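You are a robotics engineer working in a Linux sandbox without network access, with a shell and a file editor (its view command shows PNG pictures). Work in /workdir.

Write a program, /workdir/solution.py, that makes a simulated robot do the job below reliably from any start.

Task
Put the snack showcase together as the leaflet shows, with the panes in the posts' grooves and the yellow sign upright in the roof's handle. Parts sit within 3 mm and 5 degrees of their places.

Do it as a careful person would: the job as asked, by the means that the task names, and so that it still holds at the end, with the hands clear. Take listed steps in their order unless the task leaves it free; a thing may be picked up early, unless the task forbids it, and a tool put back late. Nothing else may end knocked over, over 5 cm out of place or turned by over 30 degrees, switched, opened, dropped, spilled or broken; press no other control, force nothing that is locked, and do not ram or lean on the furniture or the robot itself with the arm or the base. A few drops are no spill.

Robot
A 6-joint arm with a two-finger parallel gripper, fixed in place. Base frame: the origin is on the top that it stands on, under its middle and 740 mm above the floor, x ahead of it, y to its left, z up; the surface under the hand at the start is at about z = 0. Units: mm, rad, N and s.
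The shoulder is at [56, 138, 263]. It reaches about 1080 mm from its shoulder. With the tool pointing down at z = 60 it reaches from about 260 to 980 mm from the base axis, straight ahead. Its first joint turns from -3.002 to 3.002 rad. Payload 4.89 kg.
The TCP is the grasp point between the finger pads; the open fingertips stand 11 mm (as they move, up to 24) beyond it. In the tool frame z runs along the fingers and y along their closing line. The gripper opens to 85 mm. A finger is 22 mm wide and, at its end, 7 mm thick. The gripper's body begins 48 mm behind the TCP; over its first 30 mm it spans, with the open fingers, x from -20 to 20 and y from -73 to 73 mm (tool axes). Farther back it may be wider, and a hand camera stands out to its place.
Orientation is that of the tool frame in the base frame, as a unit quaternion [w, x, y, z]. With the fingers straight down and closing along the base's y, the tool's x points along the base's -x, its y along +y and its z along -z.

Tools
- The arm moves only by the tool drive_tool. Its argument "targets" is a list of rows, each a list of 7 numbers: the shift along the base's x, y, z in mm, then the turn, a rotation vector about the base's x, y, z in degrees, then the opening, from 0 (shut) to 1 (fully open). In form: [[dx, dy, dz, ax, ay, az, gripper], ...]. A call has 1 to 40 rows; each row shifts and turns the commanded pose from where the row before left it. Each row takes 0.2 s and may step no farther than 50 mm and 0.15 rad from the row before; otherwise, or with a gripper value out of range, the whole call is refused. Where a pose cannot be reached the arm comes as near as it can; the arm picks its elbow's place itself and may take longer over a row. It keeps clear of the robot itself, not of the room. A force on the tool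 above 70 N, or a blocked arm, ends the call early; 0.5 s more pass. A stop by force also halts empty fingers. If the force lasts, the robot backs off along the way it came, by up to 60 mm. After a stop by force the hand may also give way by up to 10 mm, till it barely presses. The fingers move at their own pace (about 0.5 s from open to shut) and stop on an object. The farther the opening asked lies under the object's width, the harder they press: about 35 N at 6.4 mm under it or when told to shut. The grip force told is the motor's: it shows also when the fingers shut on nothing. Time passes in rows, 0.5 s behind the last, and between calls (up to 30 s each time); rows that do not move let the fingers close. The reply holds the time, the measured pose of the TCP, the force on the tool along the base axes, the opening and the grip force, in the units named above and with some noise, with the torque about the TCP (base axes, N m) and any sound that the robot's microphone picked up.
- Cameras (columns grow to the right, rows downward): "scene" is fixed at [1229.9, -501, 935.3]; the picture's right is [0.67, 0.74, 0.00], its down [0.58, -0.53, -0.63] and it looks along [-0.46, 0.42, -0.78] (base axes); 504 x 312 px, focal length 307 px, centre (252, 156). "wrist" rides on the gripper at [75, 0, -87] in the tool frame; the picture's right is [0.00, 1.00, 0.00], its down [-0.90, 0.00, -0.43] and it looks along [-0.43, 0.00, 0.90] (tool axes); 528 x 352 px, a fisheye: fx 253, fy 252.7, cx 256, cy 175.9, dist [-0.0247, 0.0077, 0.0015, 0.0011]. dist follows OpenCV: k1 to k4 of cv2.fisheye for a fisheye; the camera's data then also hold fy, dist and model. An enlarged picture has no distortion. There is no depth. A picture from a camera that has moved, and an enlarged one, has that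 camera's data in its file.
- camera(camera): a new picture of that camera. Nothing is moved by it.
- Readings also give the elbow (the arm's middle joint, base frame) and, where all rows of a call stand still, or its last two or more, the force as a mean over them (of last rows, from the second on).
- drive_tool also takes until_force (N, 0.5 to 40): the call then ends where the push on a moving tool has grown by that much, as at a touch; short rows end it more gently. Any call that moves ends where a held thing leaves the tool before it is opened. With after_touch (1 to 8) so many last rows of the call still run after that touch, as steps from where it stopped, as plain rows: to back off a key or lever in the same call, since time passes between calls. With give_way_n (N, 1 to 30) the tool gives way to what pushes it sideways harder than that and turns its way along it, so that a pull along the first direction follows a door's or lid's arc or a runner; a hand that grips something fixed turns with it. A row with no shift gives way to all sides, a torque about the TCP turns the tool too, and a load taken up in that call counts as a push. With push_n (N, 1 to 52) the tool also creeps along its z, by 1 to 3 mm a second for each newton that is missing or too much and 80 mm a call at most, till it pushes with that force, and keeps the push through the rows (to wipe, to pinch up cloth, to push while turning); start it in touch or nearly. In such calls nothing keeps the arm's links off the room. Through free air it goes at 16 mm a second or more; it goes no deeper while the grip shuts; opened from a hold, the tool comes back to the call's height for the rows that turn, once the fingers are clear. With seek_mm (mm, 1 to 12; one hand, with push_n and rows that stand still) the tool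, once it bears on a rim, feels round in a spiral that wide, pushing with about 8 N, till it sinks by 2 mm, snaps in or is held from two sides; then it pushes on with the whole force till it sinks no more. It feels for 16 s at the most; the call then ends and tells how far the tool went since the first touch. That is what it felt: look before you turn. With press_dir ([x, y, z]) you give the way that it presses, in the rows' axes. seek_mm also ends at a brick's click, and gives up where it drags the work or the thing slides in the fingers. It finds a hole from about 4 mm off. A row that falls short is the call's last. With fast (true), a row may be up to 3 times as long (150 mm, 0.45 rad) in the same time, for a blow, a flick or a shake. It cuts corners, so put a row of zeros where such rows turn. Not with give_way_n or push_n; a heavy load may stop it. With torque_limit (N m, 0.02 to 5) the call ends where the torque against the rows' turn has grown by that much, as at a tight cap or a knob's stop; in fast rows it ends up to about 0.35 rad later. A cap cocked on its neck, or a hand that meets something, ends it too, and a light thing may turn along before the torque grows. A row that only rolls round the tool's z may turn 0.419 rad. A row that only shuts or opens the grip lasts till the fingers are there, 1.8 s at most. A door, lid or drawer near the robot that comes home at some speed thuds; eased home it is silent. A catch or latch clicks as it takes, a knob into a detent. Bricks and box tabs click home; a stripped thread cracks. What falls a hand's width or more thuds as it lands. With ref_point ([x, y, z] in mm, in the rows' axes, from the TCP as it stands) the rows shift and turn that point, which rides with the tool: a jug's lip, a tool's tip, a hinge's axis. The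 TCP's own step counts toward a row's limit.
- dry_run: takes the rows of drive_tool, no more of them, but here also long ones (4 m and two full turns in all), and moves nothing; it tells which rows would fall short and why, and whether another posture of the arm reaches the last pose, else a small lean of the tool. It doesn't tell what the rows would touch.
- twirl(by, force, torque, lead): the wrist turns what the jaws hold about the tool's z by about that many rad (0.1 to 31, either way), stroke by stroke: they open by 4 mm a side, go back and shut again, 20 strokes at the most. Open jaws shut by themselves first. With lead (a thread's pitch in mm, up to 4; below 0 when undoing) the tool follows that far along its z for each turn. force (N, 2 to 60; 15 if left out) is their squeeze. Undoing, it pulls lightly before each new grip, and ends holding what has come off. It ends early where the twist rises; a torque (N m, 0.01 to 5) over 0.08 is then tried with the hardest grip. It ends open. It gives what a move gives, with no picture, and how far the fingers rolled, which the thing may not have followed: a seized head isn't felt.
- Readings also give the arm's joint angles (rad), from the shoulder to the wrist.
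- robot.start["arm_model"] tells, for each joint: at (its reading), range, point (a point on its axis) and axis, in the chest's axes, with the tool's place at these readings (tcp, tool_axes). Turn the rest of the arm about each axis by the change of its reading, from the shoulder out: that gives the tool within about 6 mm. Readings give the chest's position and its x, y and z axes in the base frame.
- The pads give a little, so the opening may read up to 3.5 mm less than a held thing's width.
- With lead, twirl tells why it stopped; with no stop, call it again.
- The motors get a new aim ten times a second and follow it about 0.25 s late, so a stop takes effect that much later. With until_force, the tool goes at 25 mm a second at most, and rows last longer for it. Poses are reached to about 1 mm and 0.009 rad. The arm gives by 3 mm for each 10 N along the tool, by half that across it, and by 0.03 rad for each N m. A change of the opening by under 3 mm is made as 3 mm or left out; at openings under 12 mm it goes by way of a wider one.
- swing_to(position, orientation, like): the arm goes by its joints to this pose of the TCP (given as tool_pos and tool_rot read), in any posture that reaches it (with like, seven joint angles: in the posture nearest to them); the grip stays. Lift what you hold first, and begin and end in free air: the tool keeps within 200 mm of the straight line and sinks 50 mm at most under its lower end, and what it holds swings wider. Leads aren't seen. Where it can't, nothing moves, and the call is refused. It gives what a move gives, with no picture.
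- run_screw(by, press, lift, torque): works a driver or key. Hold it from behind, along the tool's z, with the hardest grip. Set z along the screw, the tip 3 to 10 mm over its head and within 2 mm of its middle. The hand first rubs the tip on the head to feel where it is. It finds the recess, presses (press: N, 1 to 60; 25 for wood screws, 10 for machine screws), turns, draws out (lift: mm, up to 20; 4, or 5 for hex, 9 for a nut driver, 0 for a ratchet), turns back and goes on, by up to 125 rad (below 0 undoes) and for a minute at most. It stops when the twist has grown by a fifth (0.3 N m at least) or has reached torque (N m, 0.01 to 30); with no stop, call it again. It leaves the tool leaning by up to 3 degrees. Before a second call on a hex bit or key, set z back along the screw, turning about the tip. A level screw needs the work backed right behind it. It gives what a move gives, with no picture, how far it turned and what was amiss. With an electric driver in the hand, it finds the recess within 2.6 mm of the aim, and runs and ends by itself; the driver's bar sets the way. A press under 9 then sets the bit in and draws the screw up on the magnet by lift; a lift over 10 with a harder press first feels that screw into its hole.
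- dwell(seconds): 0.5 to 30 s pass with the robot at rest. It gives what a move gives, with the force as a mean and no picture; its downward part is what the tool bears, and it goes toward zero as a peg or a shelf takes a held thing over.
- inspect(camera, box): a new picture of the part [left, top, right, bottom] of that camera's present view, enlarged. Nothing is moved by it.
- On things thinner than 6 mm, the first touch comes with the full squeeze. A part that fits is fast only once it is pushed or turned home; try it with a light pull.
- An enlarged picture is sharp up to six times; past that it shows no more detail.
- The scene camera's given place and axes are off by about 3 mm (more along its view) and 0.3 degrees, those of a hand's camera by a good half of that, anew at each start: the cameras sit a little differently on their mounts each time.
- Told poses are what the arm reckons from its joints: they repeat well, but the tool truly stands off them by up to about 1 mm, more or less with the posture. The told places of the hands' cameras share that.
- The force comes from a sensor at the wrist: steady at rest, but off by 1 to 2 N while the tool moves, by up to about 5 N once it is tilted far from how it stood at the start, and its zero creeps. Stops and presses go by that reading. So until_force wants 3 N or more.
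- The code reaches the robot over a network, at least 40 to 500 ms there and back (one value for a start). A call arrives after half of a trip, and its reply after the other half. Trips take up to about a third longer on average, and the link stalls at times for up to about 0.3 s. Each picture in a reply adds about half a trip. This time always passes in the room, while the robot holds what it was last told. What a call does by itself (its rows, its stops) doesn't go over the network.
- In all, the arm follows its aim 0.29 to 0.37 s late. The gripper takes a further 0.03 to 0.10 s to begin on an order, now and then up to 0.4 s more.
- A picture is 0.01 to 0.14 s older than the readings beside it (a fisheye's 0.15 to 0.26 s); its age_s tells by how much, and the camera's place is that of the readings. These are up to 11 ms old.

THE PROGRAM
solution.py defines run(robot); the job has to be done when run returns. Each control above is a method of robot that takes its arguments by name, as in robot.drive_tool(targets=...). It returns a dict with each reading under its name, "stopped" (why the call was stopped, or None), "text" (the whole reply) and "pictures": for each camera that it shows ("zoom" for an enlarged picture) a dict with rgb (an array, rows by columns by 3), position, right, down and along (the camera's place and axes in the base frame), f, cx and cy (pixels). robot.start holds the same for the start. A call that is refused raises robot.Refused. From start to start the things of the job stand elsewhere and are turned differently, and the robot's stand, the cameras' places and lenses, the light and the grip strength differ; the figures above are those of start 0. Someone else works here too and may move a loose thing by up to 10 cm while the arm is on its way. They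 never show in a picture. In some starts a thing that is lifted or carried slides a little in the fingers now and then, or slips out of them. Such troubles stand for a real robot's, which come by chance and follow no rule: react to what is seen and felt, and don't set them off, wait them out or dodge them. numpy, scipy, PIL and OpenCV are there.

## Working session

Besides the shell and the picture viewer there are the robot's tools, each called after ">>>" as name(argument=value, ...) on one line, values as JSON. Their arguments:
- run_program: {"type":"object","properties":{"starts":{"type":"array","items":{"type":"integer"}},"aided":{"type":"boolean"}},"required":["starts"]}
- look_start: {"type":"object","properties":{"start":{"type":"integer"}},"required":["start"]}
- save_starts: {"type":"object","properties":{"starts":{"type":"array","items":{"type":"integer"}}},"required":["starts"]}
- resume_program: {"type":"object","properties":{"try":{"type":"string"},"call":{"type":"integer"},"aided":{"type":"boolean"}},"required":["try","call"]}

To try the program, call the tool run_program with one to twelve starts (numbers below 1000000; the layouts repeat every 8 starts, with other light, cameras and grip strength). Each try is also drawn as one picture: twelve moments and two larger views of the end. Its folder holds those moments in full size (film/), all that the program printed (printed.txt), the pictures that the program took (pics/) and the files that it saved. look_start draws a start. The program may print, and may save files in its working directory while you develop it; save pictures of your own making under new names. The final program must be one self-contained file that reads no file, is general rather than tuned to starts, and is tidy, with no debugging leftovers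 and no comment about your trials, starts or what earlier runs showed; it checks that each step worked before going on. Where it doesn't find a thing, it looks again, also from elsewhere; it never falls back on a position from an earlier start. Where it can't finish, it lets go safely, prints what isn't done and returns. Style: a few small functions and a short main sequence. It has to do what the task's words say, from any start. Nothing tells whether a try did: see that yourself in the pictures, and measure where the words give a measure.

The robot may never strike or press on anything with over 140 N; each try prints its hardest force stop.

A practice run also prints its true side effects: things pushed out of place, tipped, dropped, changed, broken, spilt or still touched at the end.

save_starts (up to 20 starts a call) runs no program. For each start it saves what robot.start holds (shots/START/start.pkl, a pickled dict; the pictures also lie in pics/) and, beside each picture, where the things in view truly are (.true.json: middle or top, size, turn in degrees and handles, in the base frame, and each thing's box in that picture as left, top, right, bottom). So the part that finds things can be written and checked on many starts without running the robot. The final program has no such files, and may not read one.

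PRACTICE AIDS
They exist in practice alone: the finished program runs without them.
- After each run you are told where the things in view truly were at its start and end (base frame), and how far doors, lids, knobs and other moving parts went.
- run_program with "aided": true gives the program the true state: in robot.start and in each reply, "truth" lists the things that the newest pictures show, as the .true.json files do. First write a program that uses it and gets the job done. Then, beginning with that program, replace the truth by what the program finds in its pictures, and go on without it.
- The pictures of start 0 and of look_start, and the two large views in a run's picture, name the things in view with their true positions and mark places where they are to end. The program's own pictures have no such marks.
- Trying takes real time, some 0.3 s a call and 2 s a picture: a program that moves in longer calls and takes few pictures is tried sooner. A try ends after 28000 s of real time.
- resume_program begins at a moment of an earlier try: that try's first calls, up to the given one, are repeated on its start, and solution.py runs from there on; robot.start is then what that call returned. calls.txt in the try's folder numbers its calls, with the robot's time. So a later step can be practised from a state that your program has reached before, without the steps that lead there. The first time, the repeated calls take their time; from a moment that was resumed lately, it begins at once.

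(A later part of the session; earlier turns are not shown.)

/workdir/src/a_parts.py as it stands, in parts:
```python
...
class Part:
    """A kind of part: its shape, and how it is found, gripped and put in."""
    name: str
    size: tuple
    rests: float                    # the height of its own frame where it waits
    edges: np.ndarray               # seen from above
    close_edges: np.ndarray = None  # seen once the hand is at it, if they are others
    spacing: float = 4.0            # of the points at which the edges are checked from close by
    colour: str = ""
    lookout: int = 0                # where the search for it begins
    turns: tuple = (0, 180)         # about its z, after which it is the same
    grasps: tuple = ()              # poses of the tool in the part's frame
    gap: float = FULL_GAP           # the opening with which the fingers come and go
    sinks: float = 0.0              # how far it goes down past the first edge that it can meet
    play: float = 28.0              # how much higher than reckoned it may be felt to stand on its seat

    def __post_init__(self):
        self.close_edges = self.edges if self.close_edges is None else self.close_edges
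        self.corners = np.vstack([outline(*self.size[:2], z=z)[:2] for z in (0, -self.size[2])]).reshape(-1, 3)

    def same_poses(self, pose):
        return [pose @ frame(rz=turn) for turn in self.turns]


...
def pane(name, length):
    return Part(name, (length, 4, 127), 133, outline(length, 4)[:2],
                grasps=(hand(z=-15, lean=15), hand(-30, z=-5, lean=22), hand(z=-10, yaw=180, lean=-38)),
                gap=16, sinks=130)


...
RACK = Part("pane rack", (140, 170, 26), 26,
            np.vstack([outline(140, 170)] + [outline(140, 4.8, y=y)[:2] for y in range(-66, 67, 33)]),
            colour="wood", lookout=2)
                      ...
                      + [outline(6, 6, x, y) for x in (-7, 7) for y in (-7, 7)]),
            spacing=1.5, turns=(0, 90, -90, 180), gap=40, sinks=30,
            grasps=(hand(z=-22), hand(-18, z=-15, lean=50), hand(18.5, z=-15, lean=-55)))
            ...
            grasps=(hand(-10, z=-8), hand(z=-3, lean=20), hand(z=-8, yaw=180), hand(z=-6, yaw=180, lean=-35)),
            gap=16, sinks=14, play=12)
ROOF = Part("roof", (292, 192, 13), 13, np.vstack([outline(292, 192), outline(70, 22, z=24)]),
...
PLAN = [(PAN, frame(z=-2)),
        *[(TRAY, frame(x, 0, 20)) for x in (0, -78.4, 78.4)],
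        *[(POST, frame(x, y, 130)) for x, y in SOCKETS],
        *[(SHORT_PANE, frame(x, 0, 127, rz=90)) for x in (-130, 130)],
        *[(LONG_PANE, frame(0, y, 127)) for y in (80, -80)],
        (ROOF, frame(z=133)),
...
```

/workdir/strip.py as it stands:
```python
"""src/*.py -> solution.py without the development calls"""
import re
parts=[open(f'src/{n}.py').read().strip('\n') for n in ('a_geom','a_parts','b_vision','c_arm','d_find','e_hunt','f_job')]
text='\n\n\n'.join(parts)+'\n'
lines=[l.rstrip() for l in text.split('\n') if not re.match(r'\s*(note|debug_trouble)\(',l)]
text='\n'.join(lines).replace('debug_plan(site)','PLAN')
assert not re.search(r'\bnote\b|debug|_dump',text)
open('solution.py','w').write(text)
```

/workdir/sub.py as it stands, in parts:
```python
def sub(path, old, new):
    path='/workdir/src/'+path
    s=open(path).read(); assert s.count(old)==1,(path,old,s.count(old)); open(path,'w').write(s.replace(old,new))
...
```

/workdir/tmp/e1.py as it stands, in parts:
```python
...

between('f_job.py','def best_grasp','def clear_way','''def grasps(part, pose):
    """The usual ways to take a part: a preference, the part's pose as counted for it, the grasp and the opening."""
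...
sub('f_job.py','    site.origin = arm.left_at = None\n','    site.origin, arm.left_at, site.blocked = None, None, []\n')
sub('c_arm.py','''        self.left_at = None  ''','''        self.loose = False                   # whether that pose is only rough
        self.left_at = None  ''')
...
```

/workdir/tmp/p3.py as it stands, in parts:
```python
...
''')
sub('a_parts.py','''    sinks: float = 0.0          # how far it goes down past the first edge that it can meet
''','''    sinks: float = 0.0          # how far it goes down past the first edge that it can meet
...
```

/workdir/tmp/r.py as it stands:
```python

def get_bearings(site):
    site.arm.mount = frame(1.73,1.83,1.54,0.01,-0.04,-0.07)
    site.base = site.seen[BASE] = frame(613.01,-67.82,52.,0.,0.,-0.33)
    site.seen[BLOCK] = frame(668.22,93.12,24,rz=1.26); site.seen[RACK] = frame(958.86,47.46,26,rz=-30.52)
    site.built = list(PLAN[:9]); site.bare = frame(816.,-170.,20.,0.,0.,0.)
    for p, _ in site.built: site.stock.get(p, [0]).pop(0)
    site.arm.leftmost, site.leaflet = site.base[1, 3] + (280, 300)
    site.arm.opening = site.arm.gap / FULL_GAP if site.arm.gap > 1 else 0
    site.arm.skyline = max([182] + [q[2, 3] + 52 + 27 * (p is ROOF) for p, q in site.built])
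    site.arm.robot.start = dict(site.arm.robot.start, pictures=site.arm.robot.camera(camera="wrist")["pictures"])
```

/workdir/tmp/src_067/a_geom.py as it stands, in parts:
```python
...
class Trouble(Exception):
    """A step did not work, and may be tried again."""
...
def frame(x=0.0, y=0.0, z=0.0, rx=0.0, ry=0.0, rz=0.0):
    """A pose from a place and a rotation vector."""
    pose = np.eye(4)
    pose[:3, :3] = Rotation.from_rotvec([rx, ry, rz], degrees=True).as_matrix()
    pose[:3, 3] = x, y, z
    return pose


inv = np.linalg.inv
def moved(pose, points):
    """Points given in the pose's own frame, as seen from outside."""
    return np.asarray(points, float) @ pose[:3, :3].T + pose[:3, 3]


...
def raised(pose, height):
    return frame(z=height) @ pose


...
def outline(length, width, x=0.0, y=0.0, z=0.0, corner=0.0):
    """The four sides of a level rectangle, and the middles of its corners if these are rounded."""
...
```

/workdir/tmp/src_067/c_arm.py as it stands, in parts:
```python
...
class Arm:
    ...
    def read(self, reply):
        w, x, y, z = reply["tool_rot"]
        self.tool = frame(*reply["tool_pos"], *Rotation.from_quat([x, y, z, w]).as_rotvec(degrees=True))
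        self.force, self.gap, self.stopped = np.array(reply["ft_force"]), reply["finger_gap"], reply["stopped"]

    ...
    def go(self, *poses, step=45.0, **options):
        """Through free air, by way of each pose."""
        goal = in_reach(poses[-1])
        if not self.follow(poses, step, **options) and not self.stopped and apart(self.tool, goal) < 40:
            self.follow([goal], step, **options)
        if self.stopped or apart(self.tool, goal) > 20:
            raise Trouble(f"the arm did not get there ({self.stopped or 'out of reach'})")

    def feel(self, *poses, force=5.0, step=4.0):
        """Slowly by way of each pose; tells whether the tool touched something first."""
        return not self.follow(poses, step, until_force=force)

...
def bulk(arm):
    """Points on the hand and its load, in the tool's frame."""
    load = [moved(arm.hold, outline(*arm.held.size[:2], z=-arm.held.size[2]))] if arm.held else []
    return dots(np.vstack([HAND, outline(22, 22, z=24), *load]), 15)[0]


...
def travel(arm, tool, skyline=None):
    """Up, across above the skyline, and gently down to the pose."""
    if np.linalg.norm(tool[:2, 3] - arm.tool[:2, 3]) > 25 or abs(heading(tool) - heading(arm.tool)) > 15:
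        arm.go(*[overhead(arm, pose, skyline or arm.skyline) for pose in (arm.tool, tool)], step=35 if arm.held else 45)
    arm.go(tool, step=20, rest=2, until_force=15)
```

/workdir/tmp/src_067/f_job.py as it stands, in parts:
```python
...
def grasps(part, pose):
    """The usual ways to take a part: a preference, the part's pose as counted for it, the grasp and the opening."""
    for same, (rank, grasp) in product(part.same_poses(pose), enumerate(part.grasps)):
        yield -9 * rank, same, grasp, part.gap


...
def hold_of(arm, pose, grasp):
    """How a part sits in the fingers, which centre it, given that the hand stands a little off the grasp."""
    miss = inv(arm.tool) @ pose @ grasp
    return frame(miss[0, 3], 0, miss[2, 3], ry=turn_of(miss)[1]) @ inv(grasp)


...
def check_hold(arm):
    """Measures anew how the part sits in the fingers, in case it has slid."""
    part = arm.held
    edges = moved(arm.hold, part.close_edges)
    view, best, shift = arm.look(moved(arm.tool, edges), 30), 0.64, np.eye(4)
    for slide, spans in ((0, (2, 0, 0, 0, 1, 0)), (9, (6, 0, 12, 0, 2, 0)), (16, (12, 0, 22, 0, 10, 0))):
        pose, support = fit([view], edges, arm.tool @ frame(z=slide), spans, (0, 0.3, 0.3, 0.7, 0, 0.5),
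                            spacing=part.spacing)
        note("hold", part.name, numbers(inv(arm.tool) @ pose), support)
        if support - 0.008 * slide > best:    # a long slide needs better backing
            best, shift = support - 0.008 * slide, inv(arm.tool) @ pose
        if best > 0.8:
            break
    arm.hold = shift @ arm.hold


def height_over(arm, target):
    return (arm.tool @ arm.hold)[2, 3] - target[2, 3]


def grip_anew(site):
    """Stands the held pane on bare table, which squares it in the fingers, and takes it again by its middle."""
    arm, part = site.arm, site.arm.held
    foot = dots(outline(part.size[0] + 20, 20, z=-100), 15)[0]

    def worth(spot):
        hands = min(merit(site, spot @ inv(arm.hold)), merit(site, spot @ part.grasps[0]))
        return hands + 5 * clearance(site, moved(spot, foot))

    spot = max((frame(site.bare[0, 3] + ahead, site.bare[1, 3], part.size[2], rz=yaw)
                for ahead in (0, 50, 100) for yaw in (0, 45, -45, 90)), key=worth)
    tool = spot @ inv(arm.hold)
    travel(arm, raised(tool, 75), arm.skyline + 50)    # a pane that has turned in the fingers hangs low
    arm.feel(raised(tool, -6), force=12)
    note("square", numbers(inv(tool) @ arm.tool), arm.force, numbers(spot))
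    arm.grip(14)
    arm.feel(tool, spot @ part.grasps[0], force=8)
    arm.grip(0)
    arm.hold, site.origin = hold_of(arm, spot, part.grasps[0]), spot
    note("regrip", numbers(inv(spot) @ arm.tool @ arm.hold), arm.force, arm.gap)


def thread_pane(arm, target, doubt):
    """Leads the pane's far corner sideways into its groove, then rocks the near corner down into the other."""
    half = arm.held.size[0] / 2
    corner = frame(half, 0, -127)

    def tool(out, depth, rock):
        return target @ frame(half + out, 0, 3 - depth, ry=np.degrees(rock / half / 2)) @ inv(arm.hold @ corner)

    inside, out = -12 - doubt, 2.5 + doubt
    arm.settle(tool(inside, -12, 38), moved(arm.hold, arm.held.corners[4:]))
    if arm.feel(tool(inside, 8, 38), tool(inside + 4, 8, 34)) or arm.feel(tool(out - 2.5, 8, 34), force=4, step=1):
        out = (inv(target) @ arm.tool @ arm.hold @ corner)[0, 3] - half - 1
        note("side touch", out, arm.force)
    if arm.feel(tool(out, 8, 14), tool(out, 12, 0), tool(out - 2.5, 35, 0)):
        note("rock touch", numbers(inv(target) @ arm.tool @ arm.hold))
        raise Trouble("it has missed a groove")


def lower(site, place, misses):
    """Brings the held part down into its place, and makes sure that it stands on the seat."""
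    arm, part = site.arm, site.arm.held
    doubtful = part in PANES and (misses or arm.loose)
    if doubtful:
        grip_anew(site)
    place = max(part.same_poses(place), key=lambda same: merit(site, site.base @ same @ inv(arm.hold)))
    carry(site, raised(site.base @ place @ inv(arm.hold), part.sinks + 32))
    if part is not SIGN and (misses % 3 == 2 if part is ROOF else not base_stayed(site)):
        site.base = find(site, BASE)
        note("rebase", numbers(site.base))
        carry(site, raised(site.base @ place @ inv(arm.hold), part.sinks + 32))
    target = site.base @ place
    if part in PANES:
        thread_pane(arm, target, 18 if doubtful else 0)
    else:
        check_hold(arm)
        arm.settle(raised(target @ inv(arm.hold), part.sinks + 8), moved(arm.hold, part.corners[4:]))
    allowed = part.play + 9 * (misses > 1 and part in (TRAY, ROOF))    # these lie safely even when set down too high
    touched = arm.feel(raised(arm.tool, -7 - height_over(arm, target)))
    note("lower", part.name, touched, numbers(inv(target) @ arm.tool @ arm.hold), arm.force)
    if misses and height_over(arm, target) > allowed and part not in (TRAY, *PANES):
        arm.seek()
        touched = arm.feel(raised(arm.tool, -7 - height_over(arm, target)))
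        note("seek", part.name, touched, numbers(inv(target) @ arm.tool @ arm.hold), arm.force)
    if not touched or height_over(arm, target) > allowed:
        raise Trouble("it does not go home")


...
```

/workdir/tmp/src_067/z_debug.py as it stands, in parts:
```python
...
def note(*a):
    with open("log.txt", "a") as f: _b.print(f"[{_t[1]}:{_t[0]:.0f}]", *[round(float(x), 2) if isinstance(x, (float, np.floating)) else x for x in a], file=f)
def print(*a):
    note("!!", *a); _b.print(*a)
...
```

```bash
cd /workdir && python3 - <<'EOF'
from sub import *
sub('a_parts.py','''    play: float = 28.0 ''','''    slides: float = 0.0             # how far it can slide down in the fingers and still be held
    play: float = 28.0 ''')
sub('a_parts.py','''        self.corners = np.vstack(''','''        self.hover = self.sinks + max(32, self.slides + 15)    # the height over its place to which it is carried
        self.corners = np.vstack(''')
sub('a_parts.py','gap=16, sinks=130)','gap=16, sinks=130, slides=32)')
sub('a_parts.py','gap=40, sinks=30,','gap=40, sinks=30, slides=32,')
sub('a_parts.py','gap=16, sinks=14, play=12)','gap=16, sinks=14, slides=25, play=12)')
sub('c_arm.py','''    load = [moved(arm.hold, outline(*arm.held.size[:2], z=-arm.held.size[2]))] if arm.held else []
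''','''    part = arm.held
    load = [moved(arm.hold, outline(*part.size[:2], z=-part.size[2] - part.slides))] if part else []
''')
sub('f_job.py','''def thread_pane(arm, target, doubt):''','''def sound_pane(arm, target):
    """Touches the pane's middle on a post's top, which tells how far it has slid in the fingers."""
    part = arm.held
    over_post = target @ frame(part.size[0] / 2 + 5) @ inv(arm.hold)
    arm.go(raised(over_post, part.hover), step=30)
    arm.feel(raised(over_post, part.sinks - 5))
    slide = max(height_over(arm, target) - part.sinks, 0)
    note("sound", height_over(arm, target) - part.sinks, arm.force)
    arm.hold = arm.hold @ frame(z=-slide)
    arm.go(raised(arm.tool, 20), step=16)
    if slide > 20:
        raise Trouble("it has slid to the fingertips")


def thread_pane(arm, target, doubt):''')
sub('f_job.py','''    if part in PANES:
        thread_pane(''','''    if part in PANES:
        sound_pane(arm, target)
        thread_pane(''')
sub('f_job.py','''    travel(arm, raised(tool, 75), arm.skyline + 50)    # a pane that has turned in the fingers hangs low
''','''    travel(arm, raised(tool, 75), arm.skyline + 20)    # a pane that has turned in the fingers hangs low
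    site.origin = spot
''')
sub('f_job.py','arm.hold, site.origin = hold_of(arm, spot, part.grasps[0]), spot','arm.hold = hold_of(arm, spot, part.grasps[0])')
s=open('src/f_job.py').read(); print(s.count('part.sinks + 32')); open('src/f_job.py','w').write(s.replace('part.sinks + 32','part.hover'))
EOF
cat > tmp/held2.py <<'EOF'

_gb = get_bearings
def get_bearings(site):
    _gb(site)
    arm, part = site.arm, PLAN[len(site.built)][0]
    site.origin = site.seen[RACK] @ site.stock[part].pop(0)
    arm.held, arm.hold, arm.opening = part, inv(part.grasps[0]), 0
EOF
cat tmp/r.py tmp/held2.py > tmp/x3.py; ./build.sh dev tmp/x3.py
```

```text
3
```

>>> resume_program(try="067_start147", call=317, aided=true)

```text
start 147: the program ran to its end; ended at 884 s after 175 calls; force stops 0; side effects: none; picture: runs/069_start147/film.png
truly, at the start (base frame, mm): showcase base middle [613.0, -68.0, 29.0], turned 0.0 degrees; water pan middle [319.0, 50.0, 14.0], turned 6.0 degrees; snack tray middle [816.0, -170.0, 10.0], turned 1.0 degrees; snack tray middle [916.0, -184.0, 10.0], turned -4.0 degrees; snack tray middle [1031.0, -201.0, 10.0], turned -8.0 degrees; corner post middle [578.0, 91.0, 84.0], turned 1.0 degrees; corner post middle [638.0, 93.0, 84.0], turned 1.0 degrees; corner post middle [698.0, 94.0, 84.0], turned 1.0 degrees; corner post middle [758.0, 95.0, 84.0], turned 1.0 degrees; short pane middle [943.0, 21.0, 70.0], turned -31.0 degrees; short pane middle [959.0, 49.0, 70.0], turned -31.0 degrees; long pane middle [976.0, 78.0, 70.0], turned -31.0 degrees; long pane middle [993.0, 106.0, 70.0], turned -31.0 degrees; showcase roof middle [254.0, -162.0, 20.0], turned 0.0 degrees; snack sign middle [925.0, -9.0, 36.0], turned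 -31.0 degrees; post block middle [668.0, 93.0, 12.0], turned 1.0 degrees
truly, at the end (base frame, mm): showcase base middle [613.0, -68.0, 29.0], turned 0.0 degrees; snack tray middle [613.0, -67.0, 62.0], turned 0.0 degrees; snack tray middle [535.0, -67.0, 62.0], turned -1.0 degrees; snack tray middle [691.0, -67.0, 62.0], turned -180.0 degrees; corner post middle [743.0, 12.0, 102.0], turned 0.0 degrees; corner post middle [482.0, -147.0, 102.0], turned 0.0 degrees; corner post middle [742.0, -148.0, 102.0], turned 0.0 degrees; short pane middle [743.0, -68.0, 116.0], turned 90.0 degrees; long pane middle [612.0, -147.0, 116.0], turned 0.0 degrees; showcase roof middle [613.0, -68.0, 192.0], turned 0.0 degrees; snack sign middle [612.0, -67.0, 228.0], turned 0.0 degrees
short pane: it has slid to the fingertips
the showcase is together
```

```bash
cd /workdir && grep -vE '^\S+\s+fit' runs/069_start147/log.txt | cut -c1-170 | head -50
```

```text
[1:533] carry 0.0
[3:535] base [-0.25 -0.57  0.5   0.    0.    0.22] 0.95
[5:539] sound 29.7 [0.4 0.7 0.8]
[6:540] !! short pane: it has slid to the fingertips
[6:540]    at [743.7  11.4 343.8] gap 4.0 F [-0.1  0.  -0.9] None
[12:559]    short [ 916.5 -169.9  141.8] [ 916.  -170.   135.7]
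[12:559] square [-0.51  0.1   0.03  0.21  0.07 -0.14] [ 0.  -0.2  9.6] [ 916. -170.  127.    0.    0.    0.]
[14:564]    short [ 915.1 -169.9  106. ] [ 916. -170.  112.]
[15:565] regrip [-0.    0.06  0.    0.11 -0.    0.02] [0.3 0.1 0.4] 4.0
[15:565] carry 0.0
[18:572] base [ 0.2  -0.56  0.37  0.    0.    0.19] 0.97
[20:577] sound 0.1 [0.5 0.  1. ]
[24:593] side touch 1.01 [ 0.1 -3.2 -0.6]
[26:605] lower short pane True [-1.57 -0.55  0.71  0.11 -0.4   0.1 ] [0.7 0.  0.6]
[32:612] see short pane [ 0.   -0.19 -0.    0.08  0.    0.  ] 1.0
[38:623] see long pane [ 0.    4.11 -0.07 -1.85 -0.   -0.  ] 1.0
[38:623] grasp long pane [977.89  78.97 132.93  -1.81   0.49 -30.56] [  0.   0. -15.   0. 165.   0.] 16
[45:637] grab long pane 4.0 [ 0.1 -0.2 -0.2] [-0.71  0.06 -0.29  0.12  0.4  -0.06]
[46:638] carry 0.0
[49:644] base [-0.42  0.1   0.77 -0.   -0.   -0.08] 1.0
[51:650] sound -0.06 [ 0.7 -0.2  0.4]
[59:676] lower long pane True [ 1.1  -0.27  0.14  0.38 -0.1   0.03] [0.6 0.3 0.1]
[65:683] see long pane [-0.    0.8  -0.   -0.36 -0.   -0.  ] 0.9
[70:691] see long pane [ 0.    4.   -0.06 -1.81 -0.    0.  ] 1.0
[70:691] grasp long pane [994.3  107.78 132.94  -1.76   0.48 -30.65] [  0.   0. -15.   0. 165.   0.] 16
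[76:703] grab long pane 4.0 [ 0.8 -0.2  0. ] [-0.24  0.02 -0.82 -0.03 -0.28 -0.09]
[77:704] carry 0.0
[80:711] base [ 0.26  0.22  0.01  0.   -0.   -0.01] 1.0
[82:717] sound -0.06 [0.2 0.5 0.6]
[90:743] lower long pane True [-0.18  0.48 -0.36  0.16 -0.01  0.  ] [-0.2 -0.1  1.4]
[96:750] see long pane [-0.    0.72 -0.   -0.33  0.    0.  ] 0.98
[100:754] follow [ 0.38  0.07  0.    0.    0.   -0.01] 1.0
[106:763] grasp roof [ 254.14 -161.71   13.      0.      0.      0.09] [   4.    0.   29.   -0. -160.   -0.] 46
[115:782] grab roof 22.0 [ 0.7 -0.1  0.6] [-0.21  0.4  -0.18  0.25  0.17 -0.21]
[117:791] carry 0.0
[120:797] hold roof [ 0.14  0.06 -0.19 -0.14  0.03  0.17] 0.94
[127:808] lower roof True [ 0.6  -0.62  0.34 -0.08  0.14 -0.08] [ 0.2  0.  -2.1]
[139:822] see roof [ 0.92 -0.37  0.8  -0.1  -0.01 -0.03] 0.8
[148:835] see sign [-0.65  0.09  0.64  0.17  0.06 -0.09] 0.92
[148:835] grasp sign [925.42  -9.08  66.64   0.18   0.01 -30.63] [-10.   0.  -8.   0. 180.   0.] 16
[156:854] grab sign 2.8 [0.7 0.7 0.7] [ 0.41  0.07 -0.34  0.28 -0.09 -0.03]
[157:856] carry 0.0
[160:862] hold sign [-0.25  0.05 -0.06  0.04 -0.06  0.1 ] 1.0
[164:869] lower sign True [-0.76 -0.16  0.73  0.19 -0.09 -0.23] [0.5 0.2 1.1]
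[173:880] see sign [-0.71  0.05  0.72  0.32 -0.03 -0.16] 0.95
[173:880] !! the showcase is together
```

```bash
cd /workdir && python3 - <<'EOF'
import glob,re,collections,numpy as np
S=collections.defaultdict(list); N=collections.Counter(); slips=collections.Counter(); tries=0
for f in sorted(glob.glob('runs/*/log.txt')):
    run=f.split('/')[1]; L=open(f).read()
    if int(run[:3])<19 or 'mount' not in L or 'grab' not in L: continue
    tries+=1
    for m in re.finditer(r'\] grab (\w+(?: pan\w*)?) ',L): N[m[1]]+=1
    if 'DROP' not in L:
        for m in re.finditer(r'!! (.*?): it slipped',L): slips[m[1]]+=1
    best={}
    for m in re.finditer(r'\[(\d+):\d+\] hold (.*?) \[(.*?)\] (\S+)',L):
        v=list(map(float,m[3].split()))
        if float(m[4])>best.get(m[1],(0,))[0]: best[m[1]]=(float(m[4]),m[2],v[2])
    for s,name,z in best.values():
        if z>3 and s>0.64: S[name].append(round(z))
    for m in re.finditer(r'lower (\w+ pane) True \[(.*?)\]',L):
        z=float(m[2].split()[2])
        if z>3: S['pane'].append(round(z))
print(tries,N); print('slips',slips)
for k,v in S.items(): print(k,sorted(v))
EOF
grep -l "sign: it slipped" runs/*/printed.txt | tr '\n' ' '
```

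```text
109 Counter({'post': 387, 'tray': 346, 'short pane': 216, 'long pane': 179, 'water pan': 115, 'roof': 78, 'sign': 66})
slips Counter({'tray': 7, 'water pan': 5, 'roof': 2, 'sign': 2, 'long pane': 2, 'short pane': 2})
tray [3, 3, 4, 4, 5, 5, 5, 6, 6, 6, 7, 8, 10, 15, 30]
pane [3, 3, 4, 4, 4, 4, 4, 4, 4, 5, 5, 5, 5, 6, 6, 6, 6, 6, 6, 6, 7, 7, 7, 7, 8, 8, 8, 10, 14, 17, 24, 34, 78]
post [26, 27, 28, 33]
roof [3, 3, 3, 4, 5, 5, 7]
water pan [6, 6, 7]
runs/025_start54/printed.txt runs/066_start133/printed.txt 
```

```bash
cd /workdir && cat build.sh && ls src tmp/src_067 && wc -l src/*.py
```

```text
#!/bin/bash
cd /workdir
if [ "$1" = final ]; then python3 strip.py; else
for f in a_geom a_parts b_vision c_arm d_find e_hunt f_job z_debug; do cat src/$f.py; echo; echo; done > solution.py
[ -n "$2" ] && cat $2 >> solution.py; fi
python3 -m py_compile solution.py
src:
a_geom.py
a_parts.py
b_vision.py
c_arm.py
d_find.py
e_hunt.py
f_job.py
z_debug.py

tmp/src_067:
a_geom.py
a_parts.py
b_vision.py
c_arm.py
d_find.py
e_hunt.py
f_job.py
solution.py
z_debug.py
   82 src/a_geom.py
  101 src/a_parts.py
  208 src/b_vision.py
  166 src/c_arm.py
  224 src/d_find.py
  185 src/e_hunt.py
  501 src/f_job.py
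   50 src/z_debug.py
 1517 total
```

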